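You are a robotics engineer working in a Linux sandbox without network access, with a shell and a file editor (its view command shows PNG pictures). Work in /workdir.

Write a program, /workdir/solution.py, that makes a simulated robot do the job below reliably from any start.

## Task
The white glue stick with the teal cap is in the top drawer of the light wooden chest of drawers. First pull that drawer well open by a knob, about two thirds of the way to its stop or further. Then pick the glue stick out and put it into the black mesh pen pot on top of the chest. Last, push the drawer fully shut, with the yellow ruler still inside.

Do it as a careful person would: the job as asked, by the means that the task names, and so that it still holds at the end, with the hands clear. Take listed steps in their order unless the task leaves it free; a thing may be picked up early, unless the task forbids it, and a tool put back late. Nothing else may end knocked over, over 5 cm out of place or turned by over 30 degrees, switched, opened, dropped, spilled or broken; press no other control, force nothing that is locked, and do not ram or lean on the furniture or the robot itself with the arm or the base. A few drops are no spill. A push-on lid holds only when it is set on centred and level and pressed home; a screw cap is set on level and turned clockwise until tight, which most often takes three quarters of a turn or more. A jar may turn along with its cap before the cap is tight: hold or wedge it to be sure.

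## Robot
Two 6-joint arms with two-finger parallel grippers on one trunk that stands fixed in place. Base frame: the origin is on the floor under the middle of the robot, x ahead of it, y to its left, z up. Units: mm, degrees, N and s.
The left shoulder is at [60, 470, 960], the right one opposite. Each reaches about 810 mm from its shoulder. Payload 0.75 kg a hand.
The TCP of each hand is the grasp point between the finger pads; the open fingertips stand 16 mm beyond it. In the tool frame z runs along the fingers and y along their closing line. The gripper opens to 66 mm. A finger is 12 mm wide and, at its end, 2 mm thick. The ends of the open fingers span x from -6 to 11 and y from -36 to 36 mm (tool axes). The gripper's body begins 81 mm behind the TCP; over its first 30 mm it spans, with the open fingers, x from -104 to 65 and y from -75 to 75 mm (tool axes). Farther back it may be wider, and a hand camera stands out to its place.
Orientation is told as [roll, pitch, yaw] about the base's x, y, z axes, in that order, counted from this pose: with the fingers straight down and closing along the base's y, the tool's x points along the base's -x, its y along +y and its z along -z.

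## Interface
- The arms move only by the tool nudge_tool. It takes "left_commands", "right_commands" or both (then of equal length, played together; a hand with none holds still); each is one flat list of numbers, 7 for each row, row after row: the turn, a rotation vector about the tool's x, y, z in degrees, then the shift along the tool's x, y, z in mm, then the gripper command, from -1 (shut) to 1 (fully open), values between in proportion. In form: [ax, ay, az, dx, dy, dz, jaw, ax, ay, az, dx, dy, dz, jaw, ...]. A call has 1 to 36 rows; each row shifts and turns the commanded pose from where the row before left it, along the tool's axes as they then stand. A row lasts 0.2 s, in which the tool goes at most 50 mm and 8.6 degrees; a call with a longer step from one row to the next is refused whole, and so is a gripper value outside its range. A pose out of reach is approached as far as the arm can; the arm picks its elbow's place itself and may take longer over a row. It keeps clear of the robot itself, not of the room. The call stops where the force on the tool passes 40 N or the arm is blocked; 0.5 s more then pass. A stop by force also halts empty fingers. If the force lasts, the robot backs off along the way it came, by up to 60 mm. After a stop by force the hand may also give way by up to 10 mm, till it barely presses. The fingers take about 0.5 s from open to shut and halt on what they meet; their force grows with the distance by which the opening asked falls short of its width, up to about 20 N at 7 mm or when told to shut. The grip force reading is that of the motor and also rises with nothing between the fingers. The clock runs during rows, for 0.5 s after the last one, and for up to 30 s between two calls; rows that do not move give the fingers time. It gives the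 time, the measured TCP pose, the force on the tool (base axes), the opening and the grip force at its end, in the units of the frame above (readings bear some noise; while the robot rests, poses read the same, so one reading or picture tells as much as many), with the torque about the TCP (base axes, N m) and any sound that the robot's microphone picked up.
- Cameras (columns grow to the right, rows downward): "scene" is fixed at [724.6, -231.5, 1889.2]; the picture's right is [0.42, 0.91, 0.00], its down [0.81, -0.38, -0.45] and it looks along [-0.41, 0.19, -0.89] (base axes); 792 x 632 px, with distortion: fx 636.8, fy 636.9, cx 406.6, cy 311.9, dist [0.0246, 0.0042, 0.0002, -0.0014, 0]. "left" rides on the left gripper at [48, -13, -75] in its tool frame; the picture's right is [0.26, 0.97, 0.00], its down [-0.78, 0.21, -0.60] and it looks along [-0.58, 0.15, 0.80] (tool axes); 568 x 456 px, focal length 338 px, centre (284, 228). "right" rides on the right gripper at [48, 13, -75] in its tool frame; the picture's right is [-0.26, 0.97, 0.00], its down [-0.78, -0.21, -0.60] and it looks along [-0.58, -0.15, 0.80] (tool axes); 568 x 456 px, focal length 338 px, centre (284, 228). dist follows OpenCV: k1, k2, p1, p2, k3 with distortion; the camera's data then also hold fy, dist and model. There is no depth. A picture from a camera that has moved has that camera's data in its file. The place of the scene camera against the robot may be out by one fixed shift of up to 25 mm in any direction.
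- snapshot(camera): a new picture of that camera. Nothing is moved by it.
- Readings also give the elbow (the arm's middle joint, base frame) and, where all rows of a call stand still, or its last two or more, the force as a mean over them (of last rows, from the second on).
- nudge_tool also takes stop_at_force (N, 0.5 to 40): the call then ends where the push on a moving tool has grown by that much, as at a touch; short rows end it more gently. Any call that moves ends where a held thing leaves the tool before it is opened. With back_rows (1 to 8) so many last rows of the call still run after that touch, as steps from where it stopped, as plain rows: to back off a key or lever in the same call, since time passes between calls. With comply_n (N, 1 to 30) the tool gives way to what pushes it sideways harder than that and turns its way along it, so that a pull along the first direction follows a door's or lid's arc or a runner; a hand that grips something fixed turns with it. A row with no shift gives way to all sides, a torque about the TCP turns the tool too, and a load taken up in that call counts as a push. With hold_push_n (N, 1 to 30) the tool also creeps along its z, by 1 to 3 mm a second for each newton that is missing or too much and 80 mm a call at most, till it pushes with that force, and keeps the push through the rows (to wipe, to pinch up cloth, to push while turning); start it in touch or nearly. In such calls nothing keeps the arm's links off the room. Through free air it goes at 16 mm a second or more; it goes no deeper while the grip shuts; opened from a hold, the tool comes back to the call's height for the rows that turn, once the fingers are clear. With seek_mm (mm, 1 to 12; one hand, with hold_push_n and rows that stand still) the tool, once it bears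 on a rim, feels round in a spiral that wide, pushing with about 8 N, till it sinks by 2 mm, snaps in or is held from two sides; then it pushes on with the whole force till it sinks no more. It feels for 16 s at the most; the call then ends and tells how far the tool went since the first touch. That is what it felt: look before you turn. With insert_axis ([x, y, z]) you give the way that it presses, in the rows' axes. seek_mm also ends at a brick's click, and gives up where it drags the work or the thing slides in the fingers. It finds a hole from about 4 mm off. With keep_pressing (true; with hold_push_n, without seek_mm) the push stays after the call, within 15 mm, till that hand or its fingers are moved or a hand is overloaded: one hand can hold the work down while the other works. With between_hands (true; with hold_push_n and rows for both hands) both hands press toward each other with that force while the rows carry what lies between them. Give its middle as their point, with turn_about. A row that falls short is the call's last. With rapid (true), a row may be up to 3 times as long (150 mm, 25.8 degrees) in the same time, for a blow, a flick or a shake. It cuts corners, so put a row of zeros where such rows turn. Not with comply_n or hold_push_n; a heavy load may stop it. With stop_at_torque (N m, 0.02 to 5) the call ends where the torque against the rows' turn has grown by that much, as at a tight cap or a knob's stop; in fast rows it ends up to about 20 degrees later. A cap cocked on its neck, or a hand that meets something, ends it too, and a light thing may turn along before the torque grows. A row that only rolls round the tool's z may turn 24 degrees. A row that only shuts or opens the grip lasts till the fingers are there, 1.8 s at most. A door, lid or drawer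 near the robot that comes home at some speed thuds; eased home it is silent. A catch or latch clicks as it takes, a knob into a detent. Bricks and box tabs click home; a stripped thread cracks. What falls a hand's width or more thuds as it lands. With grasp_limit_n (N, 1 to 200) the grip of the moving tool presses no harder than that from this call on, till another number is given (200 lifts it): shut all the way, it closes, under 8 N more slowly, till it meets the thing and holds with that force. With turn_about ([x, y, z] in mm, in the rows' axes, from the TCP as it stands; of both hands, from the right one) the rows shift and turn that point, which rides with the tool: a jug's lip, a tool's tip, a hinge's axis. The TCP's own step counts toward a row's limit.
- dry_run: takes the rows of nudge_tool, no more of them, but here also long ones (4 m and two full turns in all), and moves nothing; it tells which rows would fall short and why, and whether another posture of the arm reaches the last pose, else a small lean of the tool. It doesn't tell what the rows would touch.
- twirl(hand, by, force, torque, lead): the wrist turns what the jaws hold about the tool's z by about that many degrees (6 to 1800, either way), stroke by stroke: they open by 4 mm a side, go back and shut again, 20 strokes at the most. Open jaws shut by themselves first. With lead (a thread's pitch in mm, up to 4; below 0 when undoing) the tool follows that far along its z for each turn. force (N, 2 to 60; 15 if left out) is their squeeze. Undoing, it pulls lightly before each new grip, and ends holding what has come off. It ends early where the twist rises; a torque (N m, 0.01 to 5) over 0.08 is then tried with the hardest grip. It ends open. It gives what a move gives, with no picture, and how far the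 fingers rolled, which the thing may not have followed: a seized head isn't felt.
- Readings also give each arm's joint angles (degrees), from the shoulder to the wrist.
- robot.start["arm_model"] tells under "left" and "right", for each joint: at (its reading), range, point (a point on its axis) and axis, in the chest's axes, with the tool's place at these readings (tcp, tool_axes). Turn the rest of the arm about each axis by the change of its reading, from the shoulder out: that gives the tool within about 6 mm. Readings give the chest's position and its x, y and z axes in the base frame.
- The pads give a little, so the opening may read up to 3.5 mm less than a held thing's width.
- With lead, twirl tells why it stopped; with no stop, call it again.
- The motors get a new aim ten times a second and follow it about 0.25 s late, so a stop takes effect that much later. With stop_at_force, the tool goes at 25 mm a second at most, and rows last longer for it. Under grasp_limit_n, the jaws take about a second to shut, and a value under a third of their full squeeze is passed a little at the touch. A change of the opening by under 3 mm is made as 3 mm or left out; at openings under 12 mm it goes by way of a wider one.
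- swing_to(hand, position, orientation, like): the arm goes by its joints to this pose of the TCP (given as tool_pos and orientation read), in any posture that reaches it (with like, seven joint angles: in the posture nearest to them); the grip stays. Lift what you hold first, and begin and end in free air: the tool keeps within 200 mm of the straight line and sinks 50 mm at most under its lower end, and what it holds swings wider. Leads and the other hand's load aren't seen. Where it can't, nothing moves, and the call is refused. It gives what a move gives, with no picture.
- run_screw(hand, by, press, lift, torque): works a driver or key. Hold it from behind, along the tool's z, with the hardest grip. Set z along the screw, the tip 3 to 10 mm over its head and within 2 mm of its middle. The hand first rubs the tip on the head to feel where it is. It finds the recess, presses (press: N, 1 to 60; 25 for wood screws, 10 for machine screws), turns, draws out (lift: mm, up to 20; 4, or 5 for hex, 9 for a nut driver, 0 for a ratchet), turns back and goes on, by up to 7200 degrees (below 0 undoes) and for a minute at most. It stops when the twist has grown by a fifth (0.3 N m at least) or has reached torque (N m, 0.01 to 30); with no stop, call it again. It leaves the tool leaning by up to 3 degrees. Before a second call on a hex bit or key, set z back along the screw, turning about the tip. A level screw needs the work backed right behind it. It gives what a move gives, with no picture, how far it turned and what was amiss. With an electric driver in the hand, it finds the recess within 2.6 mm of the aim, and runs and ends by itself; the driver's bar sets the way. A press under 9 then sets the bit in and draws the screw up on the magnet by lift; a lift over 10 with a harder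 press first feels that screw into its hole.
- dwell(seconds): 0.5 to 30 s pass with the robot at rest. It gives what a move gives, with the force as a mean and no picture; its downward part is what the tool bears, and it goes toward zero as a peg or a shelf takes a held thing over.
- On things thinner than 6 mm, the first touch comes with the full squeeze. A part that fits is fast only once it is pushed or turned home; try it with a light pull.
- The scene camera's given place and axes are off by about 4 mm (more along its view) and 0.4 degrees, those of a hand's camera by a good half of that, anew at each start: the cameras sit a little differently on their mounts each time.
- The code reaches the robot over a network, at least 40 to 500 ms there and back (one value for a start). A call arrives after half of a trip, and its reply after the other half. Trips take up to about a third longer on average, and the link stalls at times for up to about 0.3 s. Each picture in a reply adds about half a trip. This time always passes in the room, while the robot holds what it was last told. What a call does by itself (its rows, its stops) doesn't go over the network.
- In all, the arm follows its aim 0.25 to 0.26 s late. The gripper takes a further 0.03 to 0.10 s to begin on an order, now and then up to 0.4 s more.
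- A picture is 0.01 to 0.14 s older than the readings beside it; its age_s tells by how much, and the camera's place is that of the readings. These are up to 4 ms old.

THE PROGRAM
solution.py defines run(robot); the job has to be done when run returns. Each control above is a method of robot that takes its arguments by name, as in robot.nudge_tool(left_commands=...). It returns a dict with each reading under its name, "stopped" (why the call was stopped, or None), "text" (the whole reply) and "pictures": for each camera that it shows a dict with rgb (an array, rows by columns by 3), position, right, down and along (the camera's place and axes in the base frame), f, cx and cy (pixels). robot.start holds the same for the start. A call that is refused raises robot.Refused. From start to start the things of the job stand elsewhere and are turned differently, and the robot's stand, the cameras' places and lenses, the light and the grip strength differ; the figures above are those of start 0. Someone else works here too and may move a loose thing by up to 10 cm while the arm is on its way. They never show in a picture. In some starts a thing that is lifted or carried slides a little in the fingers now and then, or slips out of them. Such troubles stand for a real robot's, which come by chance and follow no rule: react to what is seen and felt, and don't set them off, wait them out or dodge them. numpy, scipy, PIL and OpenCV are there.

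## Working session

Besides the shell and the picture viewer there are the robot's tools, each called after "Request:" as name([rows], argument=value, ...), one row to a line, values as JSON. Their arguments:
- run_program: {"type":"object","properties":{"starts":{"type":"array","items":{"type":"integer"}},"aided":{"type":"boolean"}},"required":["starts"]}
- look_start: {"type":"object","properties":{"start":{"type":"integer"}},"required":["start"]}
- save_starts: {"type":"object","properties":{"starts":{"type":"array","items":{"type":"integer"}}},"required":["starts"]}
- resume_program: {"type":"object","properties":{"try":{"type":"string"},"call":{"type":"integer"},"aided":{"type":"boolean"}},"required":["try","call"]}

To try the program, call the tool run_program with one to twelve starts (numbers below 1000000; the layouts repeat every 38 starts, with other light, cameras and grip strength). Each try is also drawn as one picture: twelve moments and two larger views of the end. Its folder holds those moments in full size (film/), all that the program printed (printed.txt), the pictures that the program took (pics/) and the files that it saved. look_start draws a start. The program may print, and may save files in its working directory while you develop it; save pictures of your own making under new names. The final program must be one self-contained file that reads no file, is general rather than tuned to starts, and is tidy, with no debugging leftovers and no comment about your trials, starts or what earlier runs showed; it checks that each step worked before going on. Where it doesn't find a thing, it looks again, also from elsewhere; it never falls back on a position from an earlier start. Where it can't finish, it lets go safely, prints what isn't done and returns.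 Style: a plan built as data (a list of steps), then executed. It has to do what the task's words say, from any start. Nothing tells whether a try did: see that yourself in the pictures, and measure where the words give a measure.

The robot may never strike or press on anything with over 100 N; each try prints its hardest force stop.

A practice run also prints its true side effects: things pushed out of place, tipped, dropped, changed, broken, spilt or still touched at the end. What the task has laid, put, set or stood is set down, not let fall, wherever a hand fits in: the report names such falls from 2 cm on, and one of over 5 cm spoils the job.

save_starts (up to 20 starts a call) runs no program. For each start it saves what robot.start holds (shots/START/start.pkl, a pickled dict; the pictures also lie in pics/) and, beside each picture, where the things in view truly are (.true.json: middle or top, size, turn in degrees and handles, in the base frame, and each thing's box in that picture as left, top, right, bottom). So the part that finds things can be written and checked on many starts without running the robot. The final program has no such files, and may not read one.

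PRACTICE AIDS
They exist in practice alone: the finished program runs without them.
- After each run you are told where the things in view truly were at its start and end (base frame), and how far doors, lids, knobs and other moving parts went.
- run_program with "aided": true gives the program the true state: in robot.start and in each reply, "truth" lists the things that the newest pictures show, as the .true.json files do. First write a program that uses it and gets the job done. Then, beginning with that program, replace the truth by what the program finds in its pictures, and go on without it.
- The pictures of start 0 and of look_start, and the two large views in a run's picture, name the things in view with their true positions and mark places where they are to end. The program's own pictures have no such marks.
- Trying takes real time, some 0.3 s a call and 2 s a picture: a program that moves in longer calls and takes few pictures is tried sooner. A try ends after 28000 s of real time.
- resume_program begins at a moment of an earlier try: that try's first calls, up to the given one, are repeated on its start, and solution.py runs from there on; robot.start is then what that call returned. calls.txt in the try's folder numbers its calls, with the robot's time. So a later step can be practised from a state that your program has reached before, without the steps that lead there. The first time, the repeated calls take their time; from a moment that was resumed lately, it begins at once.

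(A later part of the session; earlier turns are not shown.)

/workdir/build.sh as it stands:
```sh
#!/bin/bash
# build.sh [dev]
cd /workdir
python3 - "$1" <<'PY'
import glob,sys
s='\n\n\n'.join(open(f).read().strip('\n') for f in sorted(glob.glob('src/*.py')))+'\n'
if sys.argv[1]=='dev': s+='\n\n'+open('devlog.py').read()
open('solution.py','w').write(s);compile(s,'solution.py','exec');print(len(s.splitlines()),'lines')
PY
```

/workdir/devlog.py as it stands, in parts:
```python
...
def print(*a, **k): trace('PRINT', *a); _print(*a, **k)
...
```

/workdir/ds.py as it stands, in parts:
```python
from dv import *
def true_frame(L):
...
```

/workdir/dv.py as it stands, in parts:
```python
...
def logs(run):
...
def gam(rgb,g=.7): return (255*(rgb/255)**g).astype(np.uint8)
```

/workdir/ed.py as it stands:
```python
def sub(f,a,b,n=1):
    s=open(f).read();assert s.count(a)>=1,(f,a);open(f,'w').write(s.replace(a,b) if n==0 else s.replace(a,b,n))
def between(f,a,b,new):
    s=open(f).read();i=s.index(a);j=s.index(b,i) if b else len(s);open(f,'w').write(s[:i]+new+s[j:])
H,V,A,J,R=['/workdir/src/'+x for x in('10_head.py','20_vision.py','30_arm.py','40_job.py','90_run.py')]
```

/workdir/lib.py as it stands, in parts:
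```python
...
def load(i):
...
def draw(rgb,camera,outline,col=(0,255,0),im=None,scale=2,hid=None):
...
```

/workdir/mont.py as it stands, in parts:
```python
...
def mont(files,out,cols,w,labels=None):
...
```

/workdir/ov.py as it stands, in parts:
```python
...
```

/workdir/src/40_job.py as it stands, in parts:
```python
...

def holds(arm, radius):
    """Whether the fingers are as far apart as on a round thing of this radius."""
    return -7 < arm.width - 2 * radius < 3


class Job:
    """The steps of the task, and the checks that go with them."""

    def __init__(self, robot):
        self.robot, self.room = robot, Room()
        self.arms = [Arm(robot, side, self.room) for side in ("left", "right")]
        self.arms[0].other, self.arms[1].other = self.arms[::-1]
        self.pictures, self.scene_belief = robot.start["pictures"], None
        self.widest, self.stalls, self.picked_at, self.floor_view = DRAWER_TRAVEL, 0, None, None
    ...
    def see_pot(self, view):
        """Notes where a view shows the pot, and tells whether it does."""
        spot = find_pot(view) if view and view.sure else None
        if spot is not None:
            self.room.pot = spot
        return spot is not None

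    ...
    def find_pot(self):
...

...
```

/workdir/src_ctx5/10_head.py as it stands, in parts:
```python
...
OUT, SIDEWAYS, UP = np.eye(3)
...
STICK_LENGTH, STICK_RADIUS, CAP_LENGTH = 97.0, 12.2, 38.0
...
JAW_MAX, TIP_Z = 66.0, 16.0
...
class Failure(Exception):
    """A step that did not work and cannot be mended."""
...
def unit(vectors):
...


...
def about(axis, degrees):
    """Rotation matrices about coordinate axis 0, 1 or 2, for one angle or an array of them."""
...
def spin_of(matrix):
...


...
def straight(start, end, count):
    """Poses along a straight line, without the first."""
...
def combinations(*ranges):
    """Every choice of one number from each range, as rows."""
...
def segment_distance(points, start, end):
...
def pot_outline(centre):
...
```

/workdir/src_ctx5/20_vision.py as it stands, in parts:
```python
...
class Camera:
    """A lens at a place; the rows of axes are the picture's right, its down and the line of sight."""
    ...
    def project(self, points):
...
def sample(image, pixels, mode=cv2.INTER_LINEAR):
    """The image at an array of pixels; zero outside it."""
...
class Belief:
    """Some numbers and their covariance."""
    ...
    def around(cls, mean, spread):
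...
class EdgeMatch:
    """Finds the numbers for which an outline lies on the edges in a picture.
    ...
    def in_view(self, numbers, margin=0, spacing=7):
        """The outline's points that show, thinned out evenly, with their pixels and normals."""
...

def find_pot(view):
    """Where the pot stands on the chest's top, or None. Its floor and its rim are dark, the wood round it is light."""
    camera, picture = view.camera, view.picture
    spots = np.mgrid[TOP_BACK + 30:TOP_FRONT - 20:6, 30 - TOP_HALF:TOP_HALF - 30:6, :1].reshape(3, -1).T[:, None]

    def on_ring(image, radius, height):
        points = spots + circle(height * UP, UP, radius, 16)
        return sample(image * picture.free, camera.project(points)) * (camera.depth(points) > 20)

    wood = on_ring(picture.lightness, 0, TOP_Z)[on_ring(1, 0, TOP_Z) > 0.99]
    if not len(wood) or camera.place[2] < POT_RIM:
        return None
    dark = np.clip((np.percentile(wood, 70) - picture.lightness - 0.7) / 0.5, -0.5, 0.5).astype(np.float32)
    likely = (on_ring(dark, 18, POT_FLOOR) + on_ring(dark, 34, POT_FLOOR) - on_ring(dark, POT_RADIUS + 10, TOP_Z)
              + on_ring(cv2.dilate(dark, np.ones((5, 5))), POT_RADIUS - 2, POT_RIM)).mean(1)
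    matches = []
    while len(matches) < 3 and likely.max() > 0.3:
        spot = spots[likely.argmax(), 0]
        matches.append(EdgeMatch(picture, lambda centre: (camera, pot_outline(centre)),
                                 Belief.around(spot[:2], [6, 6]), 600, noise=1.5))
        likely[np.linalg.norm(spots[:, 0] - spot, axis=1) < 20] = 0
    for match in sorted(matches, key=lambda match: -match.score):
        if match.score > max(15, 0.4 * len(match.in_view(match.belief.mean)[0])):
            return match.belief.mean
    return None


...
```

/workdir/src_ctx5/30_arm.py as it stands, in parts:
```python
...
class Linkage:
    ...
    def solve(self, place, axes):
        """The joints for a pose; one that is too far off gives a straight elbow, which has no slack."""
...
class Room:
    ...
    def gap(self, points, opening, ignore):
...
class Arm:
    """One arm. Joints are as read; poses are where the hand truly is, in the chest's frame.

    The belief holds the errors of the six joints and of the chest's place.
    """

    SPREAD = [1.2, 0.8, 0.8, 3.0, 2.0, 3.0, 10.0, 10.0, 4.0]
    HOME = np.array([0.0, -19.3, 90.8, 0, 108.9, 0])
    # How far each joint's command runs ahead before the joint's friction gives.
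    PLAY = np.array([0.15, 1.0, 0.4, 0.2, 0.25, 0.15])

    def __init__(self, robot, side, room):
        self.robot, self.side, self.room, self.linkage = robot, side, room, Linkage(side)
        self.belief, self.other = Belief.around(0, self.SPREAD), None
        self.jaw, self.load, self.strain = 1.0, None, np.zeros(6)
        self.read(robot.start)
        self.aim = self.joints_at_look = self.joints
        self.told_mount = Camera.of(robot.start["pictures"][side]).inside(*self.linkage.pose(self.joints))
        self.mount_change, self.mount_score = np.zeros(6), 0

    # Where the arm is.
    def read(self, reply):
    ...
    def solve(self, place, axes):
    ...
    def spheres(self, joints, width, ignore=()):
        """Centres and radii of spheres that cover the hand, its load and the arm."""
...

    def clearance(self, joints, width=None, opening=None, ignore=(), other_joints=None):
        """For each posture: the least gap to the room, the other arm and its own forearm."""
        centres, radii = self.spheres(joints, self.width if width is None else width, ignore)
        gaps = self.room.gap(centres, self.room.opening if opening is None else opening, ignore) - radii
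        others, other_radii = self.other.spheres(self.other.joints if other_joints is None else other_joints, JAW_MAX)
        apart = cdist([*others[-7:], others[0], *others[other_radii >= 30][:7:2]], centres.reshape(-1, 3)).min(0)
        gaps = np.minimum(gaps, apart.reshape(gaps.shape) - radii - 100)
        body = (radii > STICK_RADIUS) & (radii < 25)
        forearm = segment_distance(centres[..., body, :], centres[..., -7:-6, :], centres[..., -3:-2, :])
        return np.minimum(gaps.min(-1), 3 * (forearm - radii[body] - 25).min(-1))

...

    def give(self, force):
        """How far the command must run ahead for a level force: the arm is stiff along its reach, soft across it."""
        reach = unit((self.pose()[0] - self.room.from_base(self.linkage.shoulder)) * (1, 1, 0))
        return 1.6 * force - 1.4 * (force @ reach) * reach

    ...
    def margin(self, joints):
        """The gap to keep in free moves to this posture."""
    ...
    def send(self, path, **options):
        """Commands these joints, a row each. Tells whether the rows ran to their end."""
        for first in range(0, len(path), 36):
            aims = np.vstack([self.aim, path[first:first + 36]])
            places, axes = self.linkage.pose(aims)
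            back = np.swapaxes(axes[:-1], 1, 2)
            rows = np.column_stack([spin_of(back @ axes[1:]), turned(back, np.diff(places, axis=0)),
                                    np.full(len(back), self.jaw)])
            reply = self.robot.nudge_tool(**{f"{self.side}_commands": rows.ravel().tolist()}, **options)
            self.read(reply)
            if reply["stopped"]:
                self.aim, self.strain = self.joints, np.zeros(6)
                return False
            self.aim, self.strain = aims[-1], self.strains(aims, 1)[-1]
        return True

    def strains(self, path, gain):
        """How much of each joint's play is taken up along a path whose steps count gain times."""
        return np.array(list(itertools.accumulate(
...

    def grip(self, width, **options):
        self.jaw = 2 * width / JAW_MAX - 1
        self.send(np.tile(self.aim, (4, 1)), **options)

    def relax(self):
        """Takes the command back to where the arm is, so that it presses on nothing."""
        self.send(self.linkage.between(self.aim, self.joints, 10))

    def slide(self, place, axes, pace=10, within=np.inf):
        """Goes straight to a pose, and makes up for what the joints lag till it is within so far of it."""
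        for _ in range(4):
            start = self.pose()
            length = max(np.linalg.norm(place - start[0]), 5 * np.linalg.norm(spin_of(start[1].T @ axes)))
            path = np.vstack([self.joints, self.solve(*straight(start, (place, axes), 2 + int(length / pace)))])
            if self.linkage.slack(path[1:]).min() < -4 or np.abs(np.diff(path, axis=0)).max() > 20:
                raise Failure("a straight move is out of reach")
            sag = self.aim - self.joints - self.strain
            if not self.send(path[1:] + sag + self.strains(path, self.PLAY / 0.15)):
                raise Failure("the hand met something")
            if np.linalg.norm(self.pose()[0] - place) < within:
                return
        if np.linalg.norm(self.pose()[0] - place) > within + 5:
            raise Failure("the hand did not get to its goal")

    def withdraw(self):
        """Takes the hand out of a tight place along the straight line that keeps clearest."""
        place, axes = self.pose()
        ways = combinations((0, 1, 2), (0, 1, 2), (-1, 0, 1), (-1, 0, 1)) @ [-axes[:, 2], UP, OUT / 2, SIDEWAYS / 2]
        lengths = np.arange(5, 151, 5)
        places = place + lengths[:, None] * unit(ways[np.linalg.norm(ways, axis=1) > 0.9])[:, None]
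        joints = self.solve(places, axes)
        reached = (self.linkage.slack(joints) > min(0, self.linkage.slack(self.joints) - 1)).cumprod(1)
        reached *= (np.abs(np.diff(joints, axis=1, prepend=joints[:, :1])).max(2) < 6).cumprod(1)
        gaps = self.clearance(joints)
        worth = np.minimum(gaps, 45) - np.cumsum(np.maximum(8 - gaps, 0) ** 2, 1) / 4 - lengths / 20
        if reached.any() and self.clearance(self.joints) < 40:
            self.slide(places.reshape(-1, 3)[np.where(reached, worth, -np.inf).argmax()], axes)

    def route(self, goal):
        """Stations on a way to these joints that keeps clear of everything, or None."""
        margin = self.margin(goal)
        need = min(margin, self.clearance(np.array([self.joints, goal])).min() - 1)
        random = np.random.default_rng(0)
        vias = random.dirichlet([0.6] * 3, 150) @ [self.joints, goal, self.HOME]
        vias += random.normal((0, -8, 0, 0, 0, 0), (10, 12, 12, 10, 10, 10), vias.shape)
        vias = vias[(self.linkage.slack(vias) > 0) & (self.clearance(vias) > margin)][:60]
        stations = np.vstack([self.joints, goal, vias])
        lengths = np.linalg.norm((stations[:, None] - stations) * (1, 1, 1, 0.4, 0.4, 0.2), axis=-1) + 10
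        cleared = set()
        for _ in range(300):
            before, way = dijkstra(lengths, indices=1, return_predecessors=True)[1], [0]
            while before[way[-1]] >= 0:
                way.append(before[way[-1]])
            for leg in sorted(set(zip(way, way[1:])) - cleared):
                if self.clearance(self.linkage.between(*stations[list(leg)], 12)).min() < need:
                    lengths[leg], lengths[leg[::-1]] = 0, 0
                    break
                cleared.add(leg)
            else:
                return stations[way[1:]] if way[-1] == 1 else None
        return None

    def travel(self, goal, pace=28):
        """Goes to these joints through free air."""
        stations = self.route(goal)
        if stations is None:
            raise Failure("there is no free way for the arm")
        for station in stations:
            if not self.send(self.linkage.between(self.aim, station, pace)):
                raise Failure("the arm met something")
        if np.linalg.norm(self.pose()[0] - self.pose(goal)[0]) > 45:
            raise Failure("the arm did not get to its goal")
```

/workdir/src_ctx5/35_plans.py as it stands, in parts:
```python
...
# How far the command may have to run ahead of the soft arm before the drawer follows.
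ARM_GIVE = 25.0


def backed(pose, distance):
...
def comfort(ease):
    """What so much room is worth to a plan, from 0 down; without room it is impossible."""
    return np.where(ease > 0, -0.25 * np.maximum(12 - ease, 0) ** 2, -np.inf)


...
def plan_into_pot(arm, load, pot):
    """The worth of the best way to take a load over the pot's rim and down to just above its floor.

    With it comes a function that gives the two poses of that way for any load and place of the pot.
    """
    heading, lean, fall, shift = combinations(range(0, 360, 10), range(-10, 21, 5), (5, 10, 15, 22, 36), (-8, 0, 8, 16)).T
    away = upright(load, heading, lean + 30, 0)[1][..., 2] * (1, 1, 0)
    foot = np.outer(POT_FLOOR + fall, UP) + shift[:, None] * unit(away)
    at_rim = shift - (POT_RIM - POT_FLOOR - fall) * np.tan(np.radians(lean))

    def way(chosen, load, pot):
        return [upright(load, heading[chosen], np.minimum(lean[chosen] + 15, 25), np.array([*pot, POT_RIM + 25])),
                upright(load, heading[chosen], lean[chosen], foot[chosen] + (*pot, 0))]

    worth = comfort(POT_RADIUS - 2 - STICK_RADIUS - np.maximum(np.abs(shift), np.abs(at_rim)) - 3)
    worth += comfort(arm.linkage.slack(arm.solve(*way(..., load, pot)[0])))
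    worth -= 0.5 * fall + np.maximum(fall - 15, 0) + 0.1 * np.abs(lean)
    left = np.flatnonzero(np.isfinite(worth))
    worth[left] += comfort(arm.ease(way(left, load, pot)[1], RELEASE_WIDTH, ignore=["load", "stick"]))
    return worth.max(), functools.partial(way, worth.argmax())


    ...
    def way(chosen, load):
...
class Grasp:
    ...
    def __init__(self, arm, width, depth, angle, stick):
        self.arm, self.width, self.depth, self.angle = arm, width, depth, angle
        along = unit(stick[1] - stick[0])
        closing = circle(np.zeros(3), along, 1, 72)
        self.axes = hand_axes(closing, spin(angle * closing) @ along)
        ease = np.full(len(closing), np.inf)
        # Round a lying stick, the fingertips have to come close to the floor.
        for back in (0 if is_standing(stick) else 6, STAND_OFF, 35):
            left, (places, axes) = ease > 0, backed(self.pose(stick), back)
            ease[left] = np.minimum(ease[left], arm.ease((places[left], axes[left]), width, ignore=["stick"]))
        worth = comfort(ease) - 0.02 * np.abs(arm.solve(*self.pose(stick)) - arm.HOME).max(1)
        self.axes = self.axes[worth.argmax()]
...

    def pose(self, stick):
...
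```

```bash
cd /workdir; grep -A7 -B4 -m1 "< drag" runs/019_start1/trace.txt | cut -c1-170;  grep -A7 -B4 -m1 "< drag" runs/019_start13/trace.txt | cut -c1-170; grep -B14 -A6 "out of reach" runs/019_start9/trace.txt | cut -c1-190
```

```text
  #15 l 4 at [ 211.4 -199.2  787.5] lag [ 29.1 -11.5  -3.4] q [ 76  61  52 -37  90 127] F [-27 -17   4] w 31.5 33 T 60.7
  #16 l 4 at [ 211.8 -199.2  787.5] lag [ 36.7 -11.7  -3.4] q [ 76  61  52 -37  90 127] F [-26 -16   4] w 31.5 33 T 62.1
  #17 l 4 at [ 212.1 -199.2  787.5] lag [ 44.4 -11.8  -3.4] q [ 76  62  52 -37  90 127] F [-24 -13   5] w 31.5 33 T 63.6
  #18 l 4 at [ 212.3 -199.2  787.6] lag [ 52.2 -11.8  -3.5] q [ 76  62  52 -37  91 127] F [-24 -11   4] w 31.5 33 T 65.0
< drag True cpu 0.0
  #19 l 6 at [ 208.4 -199.9  787.2] lag [3.9 0.7 0.4] q [ 76  59  57 -37  87 127] F [25 22  0] w 31.2 33 T 66.9
  #20 l 4 at [ 208.4 -199.7  787.2] lag [3.9 0.6 0.4] q [ 76  59  57 -37  87 127] F [ 1  1 -1] w 66.0 0 T 69.3
  #21 l 10 at [ 237.  -206.1  832.9] lag [29.5 -2.4 -0.2] q [ 78  60  46 -36  99 123] F [-17 -23   2] w 66.0 0 T 72.0
  #22 look left scores [53. 55.] err [ -0.7  -0.5   0.2   2.1   2.    2.6 -11.8  -9.9   1.2] t 207.7+-4.2 true 209.4 jump [ 0.5 -2.6  1.7] at [ 237.5 -208.7  834.5] doubt
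< stroke True cpu 3.9
> pull_to [275.0]
> stroke [212.7]
  #11 l 9 at [ 118.9 -202.4  787.6] lag [29.3  6.2 -2.3] q [ 58  54  73 -61  69 147] F [-17 -29   9] w 31.0 34 T 54.9
  #12 l 9 at [ 169.4 -203.   787.2] lag [28.8  4.6 -1.9] q [ 63  56  68 -58  74 147] F [-20 -30   9] w 31.0 33 T 57.3
  #13 l 9 at [ 220.9 -203.2  787.3] lag [27.3  2.5 -2. ] q [ 68  60  61 -55  80 146] F [-22 -31   9] w 31.0 33 T 59.8
  #14 l 6 at [ 225.8 -203.4  787.5] lag [54.   0.3 -2.2] q [ 69  63  56 -54  84 145] F [-25 -25   5] w 31.0 32 T 62.2
< drag False cpu 0.0
  #15 l 6 at [ 225.4 -203.6  787.4] lag [0.4 0.2 0.1] q [ 69  62  56 -55  84 145] F [19 22 -8] w 30.7 33 T 64.1
  #16 l 4 at [ 220.8 -209.9  785.5] lag [5.  6.5 2. ] q [ 68  62  57 -54  84 145] F [17 10 -3] w 65.3 0 T 65.8
  #17 l 10 at [ 267.5 -213.2  833.4] lag [26.8 -1.2 -6.3] q [ 73  62  47 -52  95 141] F [-12 -23   4] w 65.9 0 T 68.4
  #18 look left scores [51. 51.] err [-0.2 -0.1 -0.1  1.5  0.3 -2.1  3.5 -2.7 -0.2] t 219.1+-3.8 true 222.5 jump [0.4 1.7 1. ] at [ 268.  -211.5  834.3] doubt 4
< stroke False cpu 4.1
> stroke [275.0]
< plan_stroke ['right', 1, [-9.8, 0.0, -1.7], 275.0] cpu 0.2
  #8 l 4 at [  -1.7 -200.6  787.8] lag [-0.9  0.2 -1.9] q [ 49  47  84 -62  52 145] F [  0 -15   5] w 31.4 33 T 46.5
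> drag ['left', 275.0, np.int64(0)]
  #9 l 9 at [  21.5 -200.2  787.6] lag [25.9  4.9 -1.6] q [ 52  49  80 -59  57 145] F [-16 -18   5] w 31.0 33 T 49.0
  #10 l 9 at [  70.2 -200.3  787.4] lag [27.1  4.  -1.5] q [ 57  51  78 -56  62 146] F [-18 -21   6] w 31.0 33 T 51.4
  #11 l 9 at [ 120.1 -200.3  787.4] lag [27.3  1.8 -1.4] q [ 63  53  73 -53  67 147] F [-20 -21   6] w 31.2 33 T 53.9
  #12 l 9 at [ 170.1 -200.4  787.2] lag [27.2 -0.5 -1.3] q [ 68  56  67 -51  72 147] F [-22 -21   5] w 31.2 33 T 56.3
  #13 l 9 at [ 219.2 -200.1  786.8] lag [28.2 -3.  -0.9] q [ 72  61  57 -48  78 146] F [-26 -23   6] w 31.2 33 T 58.8
  #14 l 6 at [ 252.  -200.2  787. ] lag [27.5 -5.1 -1.1] q [ 75  65  48 -47  83 144] F [-28 -26   9] w 31.2 33 T 60.6
  #15 l 4 at [ 257.7 -200.4  786.7] lag [29.8 -6.2 -0.8] q [ 76  66  47 -47  85 144] F [-28 -24   7] w 31.2 33 T 62.1
  #16 l 4 at [ 265.1 -200.4  786.8] lag [30.4 -6.4 -0.8] q [ 77  67  44 -46  86 144] F [-28 -22   7] w 31.2 32 T 63.5
  #17 l 4 at [ 273.2 -200.2  786.7] lag [30.3 -6.8 -0.8] q [ 77  68  41 -46  87 143] F [-29 -25   7] w 31.2 32 T 65.0
< drag False cpu 0.0
  #18 l 4 at [ 272.6 -200.9  786.5] lag [0.6 0.7 0.2] q [ 77  68  42 -46  87 143] F [-15 -26   4] w 31.2 33 T 66.5
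  #19 l 4 at [ 272.  -200.7  787.2] lag [ 1.2  0.5 -0.5] q [ 77  68  41 -46  87 142] F [-14 -21   5] w 65.9 0 T 68.1
PRINT pull the drawer well open: a straight move is out of reach
> recover []
  #20 l 1 at [ 271.4 -202.3  785.4] lag [0.6 1.5 1.8] q [ 77  68  42 -46  88 143] F [ 8 12 -1] w 65.9 0 T 69.1
> withdraw []
  #21 l 12 at [ 317.3 -205.8  880.1] lag [ 0.3 -2.4 -4.1] q [ 81  71  18 -47 104 130] F [-13 -15   3] w 65.9 0 T 72.2
  #22 r 1 at [ 596.8   93.9 1160.5] lag [ 0.2 -0.1 -0.1] q [  0 -19  91   0 109   0] F [0 0 0] w 65.9 0 T 73.0
> withdraw []
```

```bash
cd /workdir; ./build.sh dev; grep -h "stick True" runs/019_start1/trace.txt runs/019_start15/trace.txt runs/019_start19/trace.txt runs/018_start12/trace.txt | cut -c1-150 | awk 'NR<=12'; grep -h "^> \(stroke\|pull\|choose\)\|^< \(drag\|plan\)" runs/019_start1/trace.txt | head -12| cut -c1-150; cat tp2.py tp3.py tp4.py
```

```text
1672 lines
     stick True [-102.2 -235.1  778.5] true (array([-102.2, -233.7,  779. ]), 0)
     stick True [   1.4 -333.1  779.1] true (array([  -2.1, -327.4,  779. ]), 0)
     stick True [ 191.4 -319.   778.1] true (array([ 188.1, -318.9,  779. ]), 0)
     stick True [ 192.7 -320.6  778.4] true (array([ 188.1, -318.9,  779. ]), 0)
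     stick True [ 190.5 -322.7  781.6] true (array([ 188.1, -318.9,  779. ]), 0)
     stick True [ 190.5 -322.6  782.1] true (array([ 188.1, -318.9,  779. ]), 0)
     stick True [ 190.7 -322.7  782.3] true (array([ 188.1, -318.9,  779. ]), 0)
     stick True [ -47.9 -159.5  948.4] true (array([ -50.2, -158.4,  952. ]), 0)
     stick True [ -47.5 -158.9  948.4] true (array([ -50.2, -158.4,  952. ]), 0)
     stick True [ 145.9 -332.9  778.1] true (array([ 144.2, -330.9,  779. ]), 0)
     stick True [ 150.  -333.1  778.2] true (array([ 144.2, -330.9,  779. ]), 0)
     stick True [ 146.7 -333.9  782.6] true (array([ 144.2, -330.9,  779. ]), 0)
> pull_to [275.0]
> stroke [223.0]
< plan_stroke ['left', 0, [-6.4, -0.0, -7.7], 223.0] cpu 0.1
< drag True cpu 0.0
> pull_to [275.0]
> stroke [212.7]
< plan_stroke ['right', 1, [-10.0, 0.0, 0.0], 212.7] cpu 0.1
< drag True cpu 0.0
> choose_grasp [[[-102.2, -235.1, 827.0], [-102.2, -235.1, 730.0]]]
> choose_grasp [[[-102.2, -235.1, 827.0], [-102.2, -235.1, 730.0]]]
> choose_grasp [[[-102.2, -235.1, 827.0], [-102.2, -235.1, 730.0]]]
> choose_grasp [[[-102.2, -235.1, 827.0], [-102.2, -235.1, 730.0]]]
from dv import *
S={0:(-225,-80),1:(-330,-234),2:(-252,-69),3:(-92,10),4:(-164,-171),5:(-170,-257),6:(-131,-262),7:(-128,-207),8:(-126,-220),9:(-138,-146),10:(-146,-128),11:(-166,-118),12:(-130,-331),13:(-98,-161),14:(-266,-280),15:(-276,-327),16:(-224,-232),17:(-105,-258),18:(-100,-272),19:(-83,-319),20:(-205,-297),21:(-122,-278),22:(-199,-91),23:(-136,-58),24:(-229,-106),25:(-228,-237),26:(-222,-226),27:(-244,-174),28:(-290,-167),29:(-220,-177),30:(-119,-174),31:(-220,-297),32:(-165,-175),33:(-162,-218),34:(-109,-261),35:(-266,-196),36:(-69,-157),37:(-172,-285)}
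W={1:227,2:227,21:227,8:327,9:327,16:327,22:327,34:327,36:327}
def world(i):
    s,th=load(i);room,arms=setup(s,th)
    for a in arms: a.joints=a.HOME.copy()
    room.pot=room.from_base(np.array(th['pen pot']['centre']))[:2]
    return room,arms
def show(g,room):
    if not g: return 'NONE'
    a=g.arm;p=g.pose(room.stick);w,r=plan_release(a,g.load(room.stick),room.pot);l=g.load(room.stick);foot=r[0]+r[1]@l[1];d=r[1]@unit(l[1]-l[0])
    return f"{a.side[0]} {g.worth:.0f} d{g.depth} tilt {np.degrees(np.arccos(-g.axes[2,2])):.0f}{'+' if g.axes[2,0]>0 else '-'} cl {a.clearance(a.solve(*p),PICK_WIDTH,ignore=['stick']):.0f} | rel {w:.0f} fall {foot[2]-905:.0f} lean {np.degrees(np.arccos(-d[2])):.0f} cl {a.clearance(a.solve(*r),RELEASE_WIDTH,ignore=['stick']):.0f} el {a.solve(*above_rim(r))[2]:.0f}"
if __name__=='__main__':
  for i in map(int,sys.argv[1:]):
    room,arms=world(i);out=f'{i}'
    for t in sorted({min(260,W.get(i,343)),min(325,W.get(i,343)-15*(i not in(1,2,21)))}):
        room.opening=t;room.stick=standing_stick(np.add(S[i],(t,0)),BOX_FLOOR);t0=time.time()
        g=plan_grasp(arms,room.stick,room.pot,t);out+=f'  [{t}] {show(g,room)} {time.time()-t0:.0f}s'
        if g and g.worth>-22: break
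    print(out,flush=True)
from tp2 import *
def show(g,room):
    if not g: return 'NONE'
    a=g.arm;p=g.pose(room.stick);l=g.load;w,way=plan_into_pot(a,l,room.pot);e,r=way(l,room.pot);foot=r[0]+r[1]@l[1];d=r[1]@unit(l[1]-l[0])
    return f"{a.side[0]} {g.worth:.0f} w{g.width:.0f} d{g.depth} a{g.angle} cl {a.clearance(a.solve(*p),g.width,ignore=['stick']):.0f} | rel {w:.0f} fall {foot[2]-905:.0f} lean {np.degrees(np.arccos(-d[2]*.99999)):.0f} cl {a.clearance(a.solve(*r),RELEASE_WIDTH,ignore=['stick']):.0f} el {a.solve(*e)[2]:.0f} {a.solve(*r)[2]:.0f}"
for i in map(int,sys.argv[1:]):
    room,arms=world(i);wide=W.get(i,343);out=f'{i}';P=Planner(arms,room.pot)
    for t in sorted({min(275,wide),wide}):
        room.opening=t;room.stick=standing_stick(np.add(S[i],(t,0)),BOX_FLOOR);t0=time.time()
        G=grasps_of(arms,room.stick);t1=time.time()
        g,w=best_grasp(G,P.into_pot)
        out+=f' [{t}] {w:.0f}: {show(g,room)} {t1-t0:.0f}+{time.time()-t1:.0f}s'
        if w>POOR: break
        out+=f' pick {G and (G[0].arm.side[0],round(G[0].worth))}'
    print(out,flush=True)
from tp2 import *
for spec in sys.argv[1:]:
    i,t=map(int,spec.split(':'))
    room,arms=world(i);room.opening=t;room.stick=standing_stick(np.add(S[i],(t,0)),BOX_FLOOR);t0=time.time()
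    G=grasps_of(arms,room.stick);print(spec,len(G),f'{time.time()-t0:.0f}s')
    for g in G[:3]: a=g.arm;q=a.solve(*g.pose(room.stick));print('   ',a.side,round(g.worth),g.width,g.depth,'z',(10*g.axes[:,2]).round(1),'x',(10*g.axes[:,0]).round(1),'cl',a.clearance(q,g.width,ignore=['stick']).round(1),q.round())
```

```bash
cd /workdir; for r in runs/01[6789]_start*; do echo -n "$r: "; grep -E "^     pot|^> (take|set_down|put|grip_knob)" $r/trace.txt | python3 -c "
import sys,re
o=[];last=None
for l in sys.stdin:
    if l.startswith('>'): o.append(l.split()[1][:4]);continue
    m=re.search(r'true \(array\(\[ *([-\d.]+) *, *([-\d.]+)',l);t=m and (float(m[1]),float(m[2]))
    o.append(l.split()[1][0]+('(MOVED %s)'%(t,) if t and last and abs(t[0]-last[0])+abs(t[1]-last[1])>6 else ''));last=t or last
print(' '.join(o))"; done; grep -B4 "pot False" runs/018_start2/trace.txt runs/018_start8/trace.txt | grep -E "look|scene" | cut -c1-70
```

```text
runs/016_start0: T grip grip take put T(MOVED (-102.5, -211.4)) T set_ grip grip T
runs/016_start30: T grip grip take put T T set_ put T T set_ grip grip T
runs/016_start5: T grip take put T F F set_ put T F F set_ put T F F set_ grip T(MOVED (-53.4, -311.5))
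runs/017_start0: T grip grip grip take take put T T set_ T grip grip T
runs/017_start14: T grip take put T T set_ T grip T
runs/017_start5: T grip take put T F F set_ T grip T
runs/017_start6: T grip take put T T set_ T grip T
runs/018_start12: T grip grip take put T T set_ T grip T
runs/018_start2: T grip take put T set_ take put T F F set_ T grip T
runs/018_start21: T grip take put T T set_ T grip grip T
runs/018_start3: T grip grip grip take put T set_ take put T T set_ T grip grip T
runs/018_start36: T grip grip grip take put T set_ take put T T set_ T grip grip T
runs/018_start8: T grip grip take put T F F set_ T grip grip T
runs/019_start1: T grip grip
runs/019_start10: T grip take put T T set_ put F F F put F F F put F F F put F F F put F F F put F F F set_
runs/019_start11: T grip grip take put T F F set_ T grip grip T
runs/019_start13: T grip grip take put T T set_ T grip grip T
runs/019_start15: T grip
runs/019_start17: T grip grip take put T T set_ T grip grip T
runs/019_start19: T grip grip take put T T set_ T grip grip T
runs/019_start23: T grip grip take put T set_ put T set_ take put T T set_ T grip grip T T T T T T T
runs/019_start28: T grip take put T F F set_ T grip T
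runs/019_start4: T grip take put T T set_ T grip T
runs/019_start7: T grip take put T F F set_ T grip T
runs/019_start9: T grip take put T T set_ T grip grip T
runs/018_start2/trace.txt-  #79 look left scores [55. 54.] err [-0.7 -
runs/018_start2/trace.txt-  #80 scene t 229.8+-1.8 true 227.3
runs/018_start8/trace.txt-  #64 look left scores [34. 36.] err [-0.1 -
runs/018_start8/trace.txt-  #65 scene t 283.4+-1.6 true 278.4
```

```bash
cd /workdir; for r in 019_start11 019_start28 019_start7 017_start5; do grep -B4 "pot False" runs/$r/trace.txt | grep -E "look" | cut -c1-20; done; grep -n "MOVED\|pot \|^> " runs/016_start0/trace.txt | cut -c1-120 | head -30
```

```text
  #71 look left scor
  #46 look right sco
  #44 look left scor
  #47 look left scor
1:> find_chest []
5:> find_pot []
7:     pot True [ -54.4 -267.1] true (array([ -57.3, -265.2,  949. ]), 0)
8:> pull_to [275.0]
9:> stroke [275.0]
11:> grip_knob ['left', 0, [-6.4, 4.9, -5.9]]
20:> drag ['left', 231.7, np.int64(0)]
35:> stroke [275.0]
37:> grip_knob ['right', 1, [-10.0, 0.6, -0.7]]
48:> drag ['right', 275.0, np.int64(0)]
60:> find_stick []
63:> pick []
66:> choose_grasp [[[53.6, -83.0, 827.0], [53.6, -83.0, 730.0]]]
68:> take ['Grasp(left w52.0 d13 a-50 z[-3.2  6.9 -6.4] -13)']
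70:> view_of ['left', [53.6, -83.0, 807.6], 240]
84:> withdraw []
87:> put []
88:> view_of ['left', [-54.4, -267.1, 960.0], 300, 55]
93:     pot True [ -99.3 -213.5] true (array([-102.5, -211.4,  949. ]), 0)
99:     pot True [ -99.3 -213.7] true (array([-102.5, -211.4,  949. ]), 0)
100:> set_down ['left', [[[-80.9, -224.3, 1127.6], [-8.0, 4.6, -3.9]], [[-105.0, -210.4, 1016.5], [-6.8, 3.9, -6.2]]], 3
104:> withdraw []
106:> find_stick []
109:> stroke [0.0]
111:> grip_knob ['left', 0, [-5.7, 4.1, -7.1]]
120:> drag ['left', 14.6, np.int64(0)]
136:> stroke [0.0]
138:> grip_knob ['left', 0, [-8.7, 3.2, -3.8]]
149:> drag ['left', 0.0, np.int64(20)]
166:> clear_hands []
```

```bash
cd /workdir; OMP_NUM_THREADS=1 python3 ov.py 018_start2:79 018_start8:64 019_start11:71 019_start28:46 019_start7:44 019_start10:55
```

```text
(no output)
```

View /workdir/v/a.png

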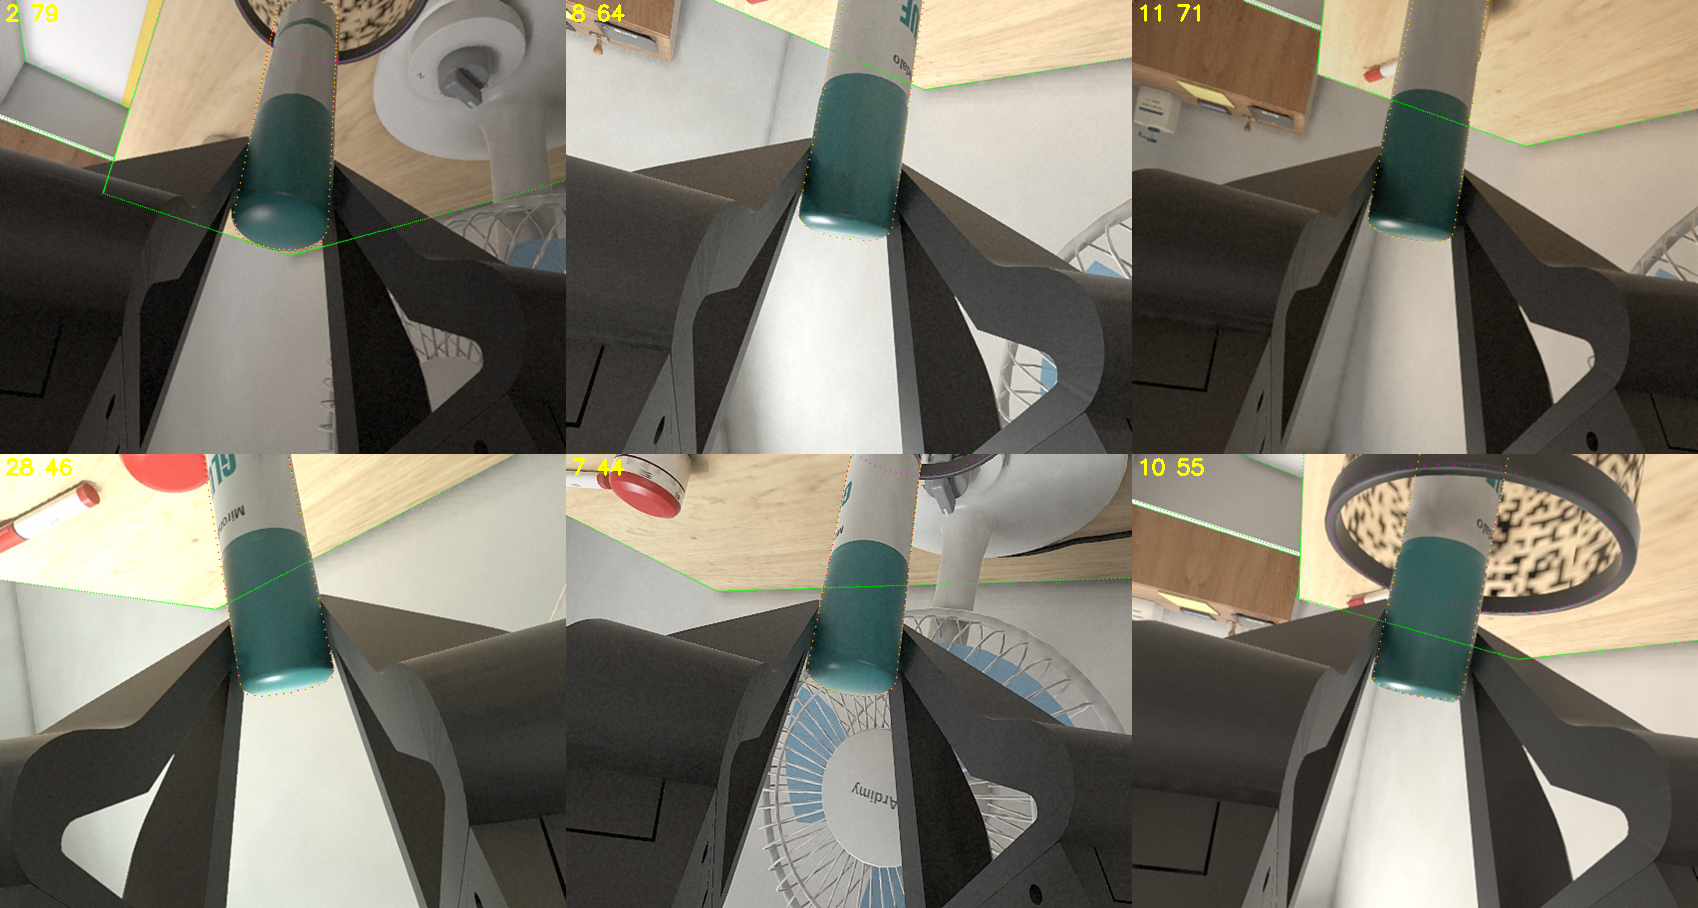

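```bash
cd /workdir; cat > t61.py <<'E'
from dv import *
ims=[];lab=[]
for spec in sys.argv[1:]:
    run,n=spec.split(':')
    e=[e for e in logs(run) if e['n']==int(n)][0]
    cam=Camera(e['raw'],*e['cam']);rgb=gam(e['raw']['rgb'],.6);h,w=rgb.shape[:2]
    free=np.unpackbits(e['free'])[:h*w].reshape(h,w)
    im=draw(rgb,cam,pot_outline(e['room']['pot']),(255,0,255));k=im.shape[1]/w
    cs,_=cv2.findContours(cv2.resize(1-free,im.shape[1::-1],interpolation=0),cv2.RETR_LIST,1);cv2.drawContours(im,cs,-1,(0,255,255),1)
    c=(cam.project(np.array([*e['room']['pot'],950]))*k).astype(int);r=int(110*k)
    im=np.pad(im,((r,r),(r,r),(0,0)))[c[1]:c[1]+2*r,c[0]:c[0]+2*r];ims.append(im);lab.append(spec)
mont(ims,'v/a.png',3,450,lab)
E
OMP_NUM_THREADS=1 python3 t61.py 018_start2:80 018_start8:65 019_start11:72 019_start28:47 019_start7:45 017_start5:48
```

```text
(no output)
```

View /workdir/v/a.png

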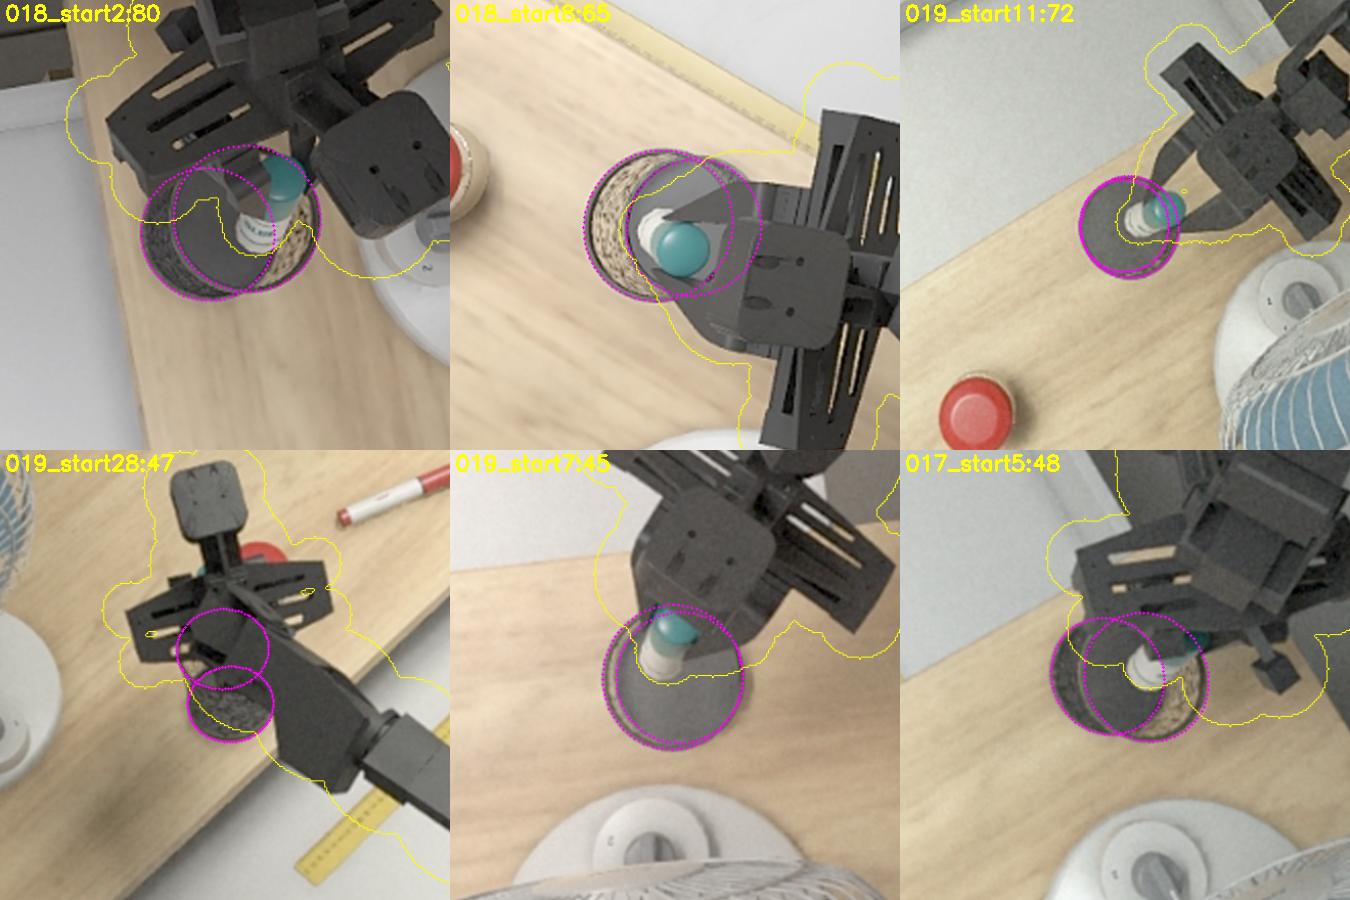

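```bash
cd /workdir; python3 - <<'E'
from ed import *
P='/workdir/src/35_plans.py'
# ---- arm
sub(A,'''    PLAY = np.array([0.15, 1.0, 0.4, 0.2, 0.25, 0.15])
''','''    PLAY = np.array([0.15, 1.0, 0.4, 0.2, 0.25, 0.15])
    # How far a free joint may rest from its command.
    SAG = np.array([1.5, 3.5, 2.0, 3.0, 2.5, 3.0])
''')
between(A,'    def clearance(self, joints','    def give(self','''    def gaps(self, joints, width=None, opening=None, ignore=(), other_joints=None):
        """For each posture and sphere: the gap to the room, the other arm and its own forearm."""
        centres, radii = self.spheres(joints, self.width if width is None else width, ignore)
        gaps = self.room.gap(centres, self.room.opening if opening is None else opening, ignore) - radii
        others, other_radii = self.other.spheres(self.other.joints if other_joints is None else other_joints, JAW_MAX)
        apart = cdist([*others[-7:], others[0], *others[other_radii >= 30][:7:2]], centres.reshape(-1, 3)).min(0)
        gaps = np.minimum(gaps, apart.reshape(gaps.shape) - radii - 100)
        body = (radii > STICK_RADIUS) & (radii < 25)
        forearm = segment_distance(centres[..., body, :], centres[..., -7:-6, :], centres[..., -3:-2, :])
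        gaps[..., body] = np.minimum(gaps[..., body], 3 * (forearm - radii[body] - 25))
        return gaps

    def clearance(self, *posture, **surroundings):
        return self.gaps(*posture, **surroundings).min(-1)

    def ease(self, pose, width, opening=None, ignore=()):
        """For many poses: the lesser of slack and clearance, with the other arm at home; -inf if out of reach."""
        joints = self.solve(*pose)
        slack = self.linkage.slack(joints)
        ease, reached = np.full(len(slack), -np.inf), slack > 0
        if reached.any():
            ease[reached] = np.minimum(slack[reached], self.clearance(joints[reached], width, opening, ignore, self.HOME))
        return ease

    def holds(self, radius):
        """Whether the fingers are as far apart as on a round thing of this radius."""
        return -7 < self.width - 2 * radius < 3

''')
sub(A,'''            self.read(reply)
            if reply["stopped"]:
                self.aim, self.strain = self.joints, np.zeros(6)
                return False
            self.aim, self.strain = aims[-1], self.strains(aims, 1)[-1]
        return True
''','''            self.read(reply)
            self.aim, self.strain = (self.joints, np.zeros(6)) if reply["stopped"] else (aims[-1], self.strains(aims, 1)[-1])
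            if self.load is not None and (not self.holds(STICK_RADIUS) or "left the tool" in (reply["stopped"] or "")):
                self.load = None
                raise Failure("it slipped out of the fingers")
            if reply["stopped"]:
                return False
        return True
''')
between(A,'    def grip(self, width','    def relax(','''    def grip(self, width):
        """Moves the fingers. On letting go the robot may shift its command, which a slight wiggle then brings out."""
        self.jaw = 2 * width / JAW_MAX - 1
        self.send(self.aim + np.outer((0, 0, 0, 0, 0.03, 0), np.eye(6)[0]))

''')
between(A,'    def slide(self','    def route(self','''    def slide(self, place, axes, pace=10, within=np.inf):
        """Goes straight to a pose, and makes up for what the joints lag till it is within so far of it.

        The joints' friction alone can stop a move, so it goes on after a stop, twice at most.
        """
        stops = 0
        for _ in range(5):
            start = self.pose()
            length = max(np.linalg.norm(place - start[0]), 5 * np.linalg.norm(spin_of(start[1].T @ axes)))
            path = np.vstack([self.joints, self.solve(*straight(start, (place, axes), 2 + int(length / pace)))])
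            if (self.linkage.slack(path[1:]).min() < min(self.linkage.slack(self.joints), 0) - 4
                    or np.abs(np.diff(path, axis=0)).max() > 20):
                raise Failure("a straight move is out of reach")
            sag = self.aim - self.joints - self.strain
            went = self.send(path[1:] + sag + self.strains(path, self.PLAY / 0.15))
            if np.linalg.norm(self.pose()[0] - place) < (within if went else min(within, 10)):
                return
            stops, pace = stops + (not went), 6
            if stops > 2:
                raise Failure("the hand met something")
        if np.linalg.norm(self.pose()[0] - place) > within + 5:
            raise Failure("the hand did not get to its goal")

    def way_out(self, joints, width, ignore=()):
        """The end of the straight move from a posture, with or without a tilt, that gets the hand clearest."""
        (place, axes), at_start = self.pose(joints), self.gaps(joints, width, ignore=ignore)
        ways = combinations((0, 1, 2), (0, 1, 2), (-1, 0, 1), (-1, 0, 1)) @ [-axes[:, 2], UP, OUT / 2, SIDEWAYS / 2]
        lengths, tilts = np.arange(6, 151, 6), np.array([0, -0.18, 0.18])[:, None, None]
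        places, all_axes = np.broadcast_arrays(
            (place + lengths[:, None] * unit(ways[np.linalg.norm(ways, axis=1) > 0.9])[:, None])[..., None],
            axes @ about(1, tilts * lengths))
        paths = self.solve(places[..., 0], all_axes)
        reached = self.linkage.slack(paths) > min(0, self.linkage.slack(joints) - 1)
        reached &= np.abs(np.diff(paths, axis=-2, prepend=paths[..., :1, :])).max(-1) < 7
        reached = reached.cumprod(-1) > 0
        gaps = np.full(reached.shape + at_start.shape, -100.0)
        gaps[reached] = self.gaps(paths[reached], width, ignore=ignore)
        closer = np.maximum(np.minimum(at_start, 10) - gaps, 0).max(-1)
        risk = closer ** 2 / 4 + closer * (gaps.min(-1) < 1) * 4 + np.maximum(10 - gaps.min(-1), 0) / 8
        worth = np.minimum(gaps.min(-1), 45) - risk.cumsum(-1) - lengths / 20 - 15 * np.abs(tilts)
        best = np.unravel_index(worth.argmax(), worth.shape)
        return (places[best][:, 0], all_axes[best]) if reached.any() else (place, axes)

    def withdraw(self):
        """Takes the hand out of a tight place."""
        for enough in (40, 12, 12):
            if self.clearance(self.joints) < enough:
                self.slide(*self.way_out(self.joints, self.width), within=15)

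''')
between(A,'    def travel(self',None,'''    def travel(self, goal):
        """Goes to these joints through free air; after a stop or a miss it goes on more slowly."""
        for pace in (28, 14, 9):
            if self.clearance(self.joints) < 6:
                self.withdraw()
            if (np.abs(self.aim - self.joints) > self.SAG).any():
                self.aim = self.joints + self.strain
            stations = self.route(goal)
            if stations is None:
                raise Failure("there is no free way for the arm")
            if (all(self.send(self.linkage.between(self.aim, station, pace)) for station in stations)
                    and (np.abs(self.joints - goal) < self.SAG + 1).all()):
                return
        raise Failure("the arm did not get to its goal")
''')
sub(A,'''        need = min(margin, self.clearance(np.array([self.joints, goal])).min() - 1)''','''        need = np.clip(self.clearance(np.array([self.joints, goal])).min() - 1, 0, margin)''')
# ---- plans
sub(P,'''    """What so much room is worth to a plan, from 0 down; without room it is impossible."""
    return np.where(ease > 0,''','''    """What so much room is worth to a plan, from 0 down. At a pinch it may use up the hand's safety margin."""
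    return np.where(ease > LEAST_EASE,''')
sub(P,'ARM_GIVE = 25.0\n','ARM_GIVE = 25.0\nLEAST_EASE = -3.0\n')
sub(P,'left, (places, axes) = ease > 0,','left, (places, axes) = ease > LEAST_EASE,')
sub(P,'''    worth += comfort(arm.linkage.slack(arm.solve(*way(..., load, pot)[0])))
''','''    worth += comfort(arm.linkage.slack(arm.solve(*way(..., load, pot)[0])) + LEAST_EASE)
''')
sub(P,'''    worth += comfort(arm.linkage.slack(arm.solve(*way(..., load, pot)[0])) + LEAST_EASE)
''','''    slack = arm.linkage.slack(arm.solve(*way(..., load, pot)[0]))
    worth += np.where(slack > 0, comfort(slack), -np.inf)
''')
# ---- job
between(J,'def holds(arm','class Job','')
s=open(J).read();import re;s=re.sub(r'holds\(arm, ',r'arm.holds(',s);open(J,'w').write(s)
sub(J,'''        spot = find_pot(view) if view''','''        spot = find_pot(view, self.room.pot) if view''')
sub(V,'def find_pot(view):','def find_pot(view, last_spot):')
sub(V,'''    matches = []
    while len(matches) < 3 and likely.max() > 0.3:
        spot = spots[likely.argmax(), 0]
        matches.append(EdgeMatch(picture, lambda centre: (camera, pot_outline(centre)),
                                 Belief.around(spot[:2], [6, 6]), 600, noise=1.5))
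        likely[np.linalg.norm(spots[:, 0] - spot, axis=1) < 20] = 0
    for match in sorted(matches, key=lambda match: -match.score):
        if match.score > max(15, 0.4 * len(match.in_view(match.belief.mean)[0])):
            return match.belief.mean
    return None
''','''
    def match_near(spot, spread):
        return EdgeMatch(picture, lambda centre: (camera, pot_outline(centre)), Belief.around(spot, [spread] * 2), 600, 1.5)

    matches = []
    while len(matches) < 3 and likely.max() > 0.3:
        spot = spots[likely.argmax(), 0]
        matches.append(match_near(spot[:2], 6))
        likely[np.linalg.norm(spots[:, 0] - spot, axis=1) < 20] = 0
    for match in sorted(matches, key=lambda match: -match.score):
        if match.score > max(15, 0.4 * len(match.in_view(match.belief.mean)[0])):
            return match.belief.mean
    # A pot that the hand partly hides is still where it was if the rest of its outline shows there.
    if last_spot is not None:
        match = match_near(last_spot, 1)
        if match.score > 6 and match.score > 0.35 * sample(picture.free, match.in_view(match.belief.mean)[1]).sum():
            return last_spot
    return None
''')
E
grep -h -A8 '"glue stick"' runs/017_start0/pics/*scene.true.json shots/*/pics/*.true.json 2>/dev/null | head -12; python3 - <<'E'
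import pickle
L=pickle.load(open('/workdir/runs/018_start2/log.pkl','rb'))
for e in L:
    for t in e['truth']:
        if t['name'] in('glue stick','ruler','pen pot'): last={**globals().get('last',{}),t['name']:t}
print(last)
E
cat t51.py
```

```text
{'pen pot': {'name': 'pen pot', 'centre': [471.0, 174.0, 949.0], 'size': [80.0, 80.0, 98.0], 'yaw': -30.0, 'tilt': 0, 'foot_top_z': [900.0, 998.0]}, 'glue stick': {'name': 'glue stick', 'centre': [475.0, 175.0, 952.0], 'size': [25.0, 24.0, 97.0], 'yaw': 6.0, 'tilt': 0, 'foot_top_z': [904.0, 1001.0]}, 'ruler': {'name': 'ruler', 'centre': [724.0, -173.0, 732.0], 'size': [312.0, 34.0, 3.0], 'yaw': -45.0, 'tilt': 0, 'foot_top_z': [730.0, 733.0]}}
from dv import *
from ds import true_frame
ims=[];lab=[]
def ang(l): return np.degrees(np.arctan2(l[0,0]-l[1,0], l[1,2]-l[0,2]))
for run in sys.argv[1:]:
    L=logs(run);o,A=true_frame(L);first=None
    for e in L:
        if e.get('load') is None: first=None if e['side']!='scene' else first;continue
        first=e['load'] if first is None else first
        a=rebuild(e);m=a.mount();v=View(m,Picture(e['raw']['rgb'],free_of_fingers(m,e['width'],None)));t0=time.time()
        out=[]
        for sw in (-40,-20,0,20,40):
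            s=(first-STICK_IN_HAND)@about(1,sw).T+STICK_IN_HAND
            out.append(sharpened(v,[s],(6,0.7,6),1,10))
        sc,s=max(out,key=lambda f:f[0])
        cam=Camera(e['raw'],*e['cam']);R=cam.axes.T@m.axes;p=cam.place-R@m.place;t=truth(e,'glue stick')
        print(run,e['n'],'w',e['width'],[(round(x[0]),round(ang(x[1]))) for x in out],first[0],round(ang(first)),'->',s[0],round(ang(s)),'err',t and p+R@s.mean(0)-(np.array(t['centre'])-o)@A,'tilt',round(np.degrees(np.arccos((R@unit(s[0]-s[1]))[2]))),t and t['tilt'],f'{time.time()-t0:.1f}s')
        im=draw(gam(e['raw']['rgb'],.5),m,stick_outline(m.place,s),(0,0,255));ims.append(im[:700,300:850]);lab.append(f"{run[9:]} {e['n']}")
mont(ims,'v/a.png',6,300,lab)
```

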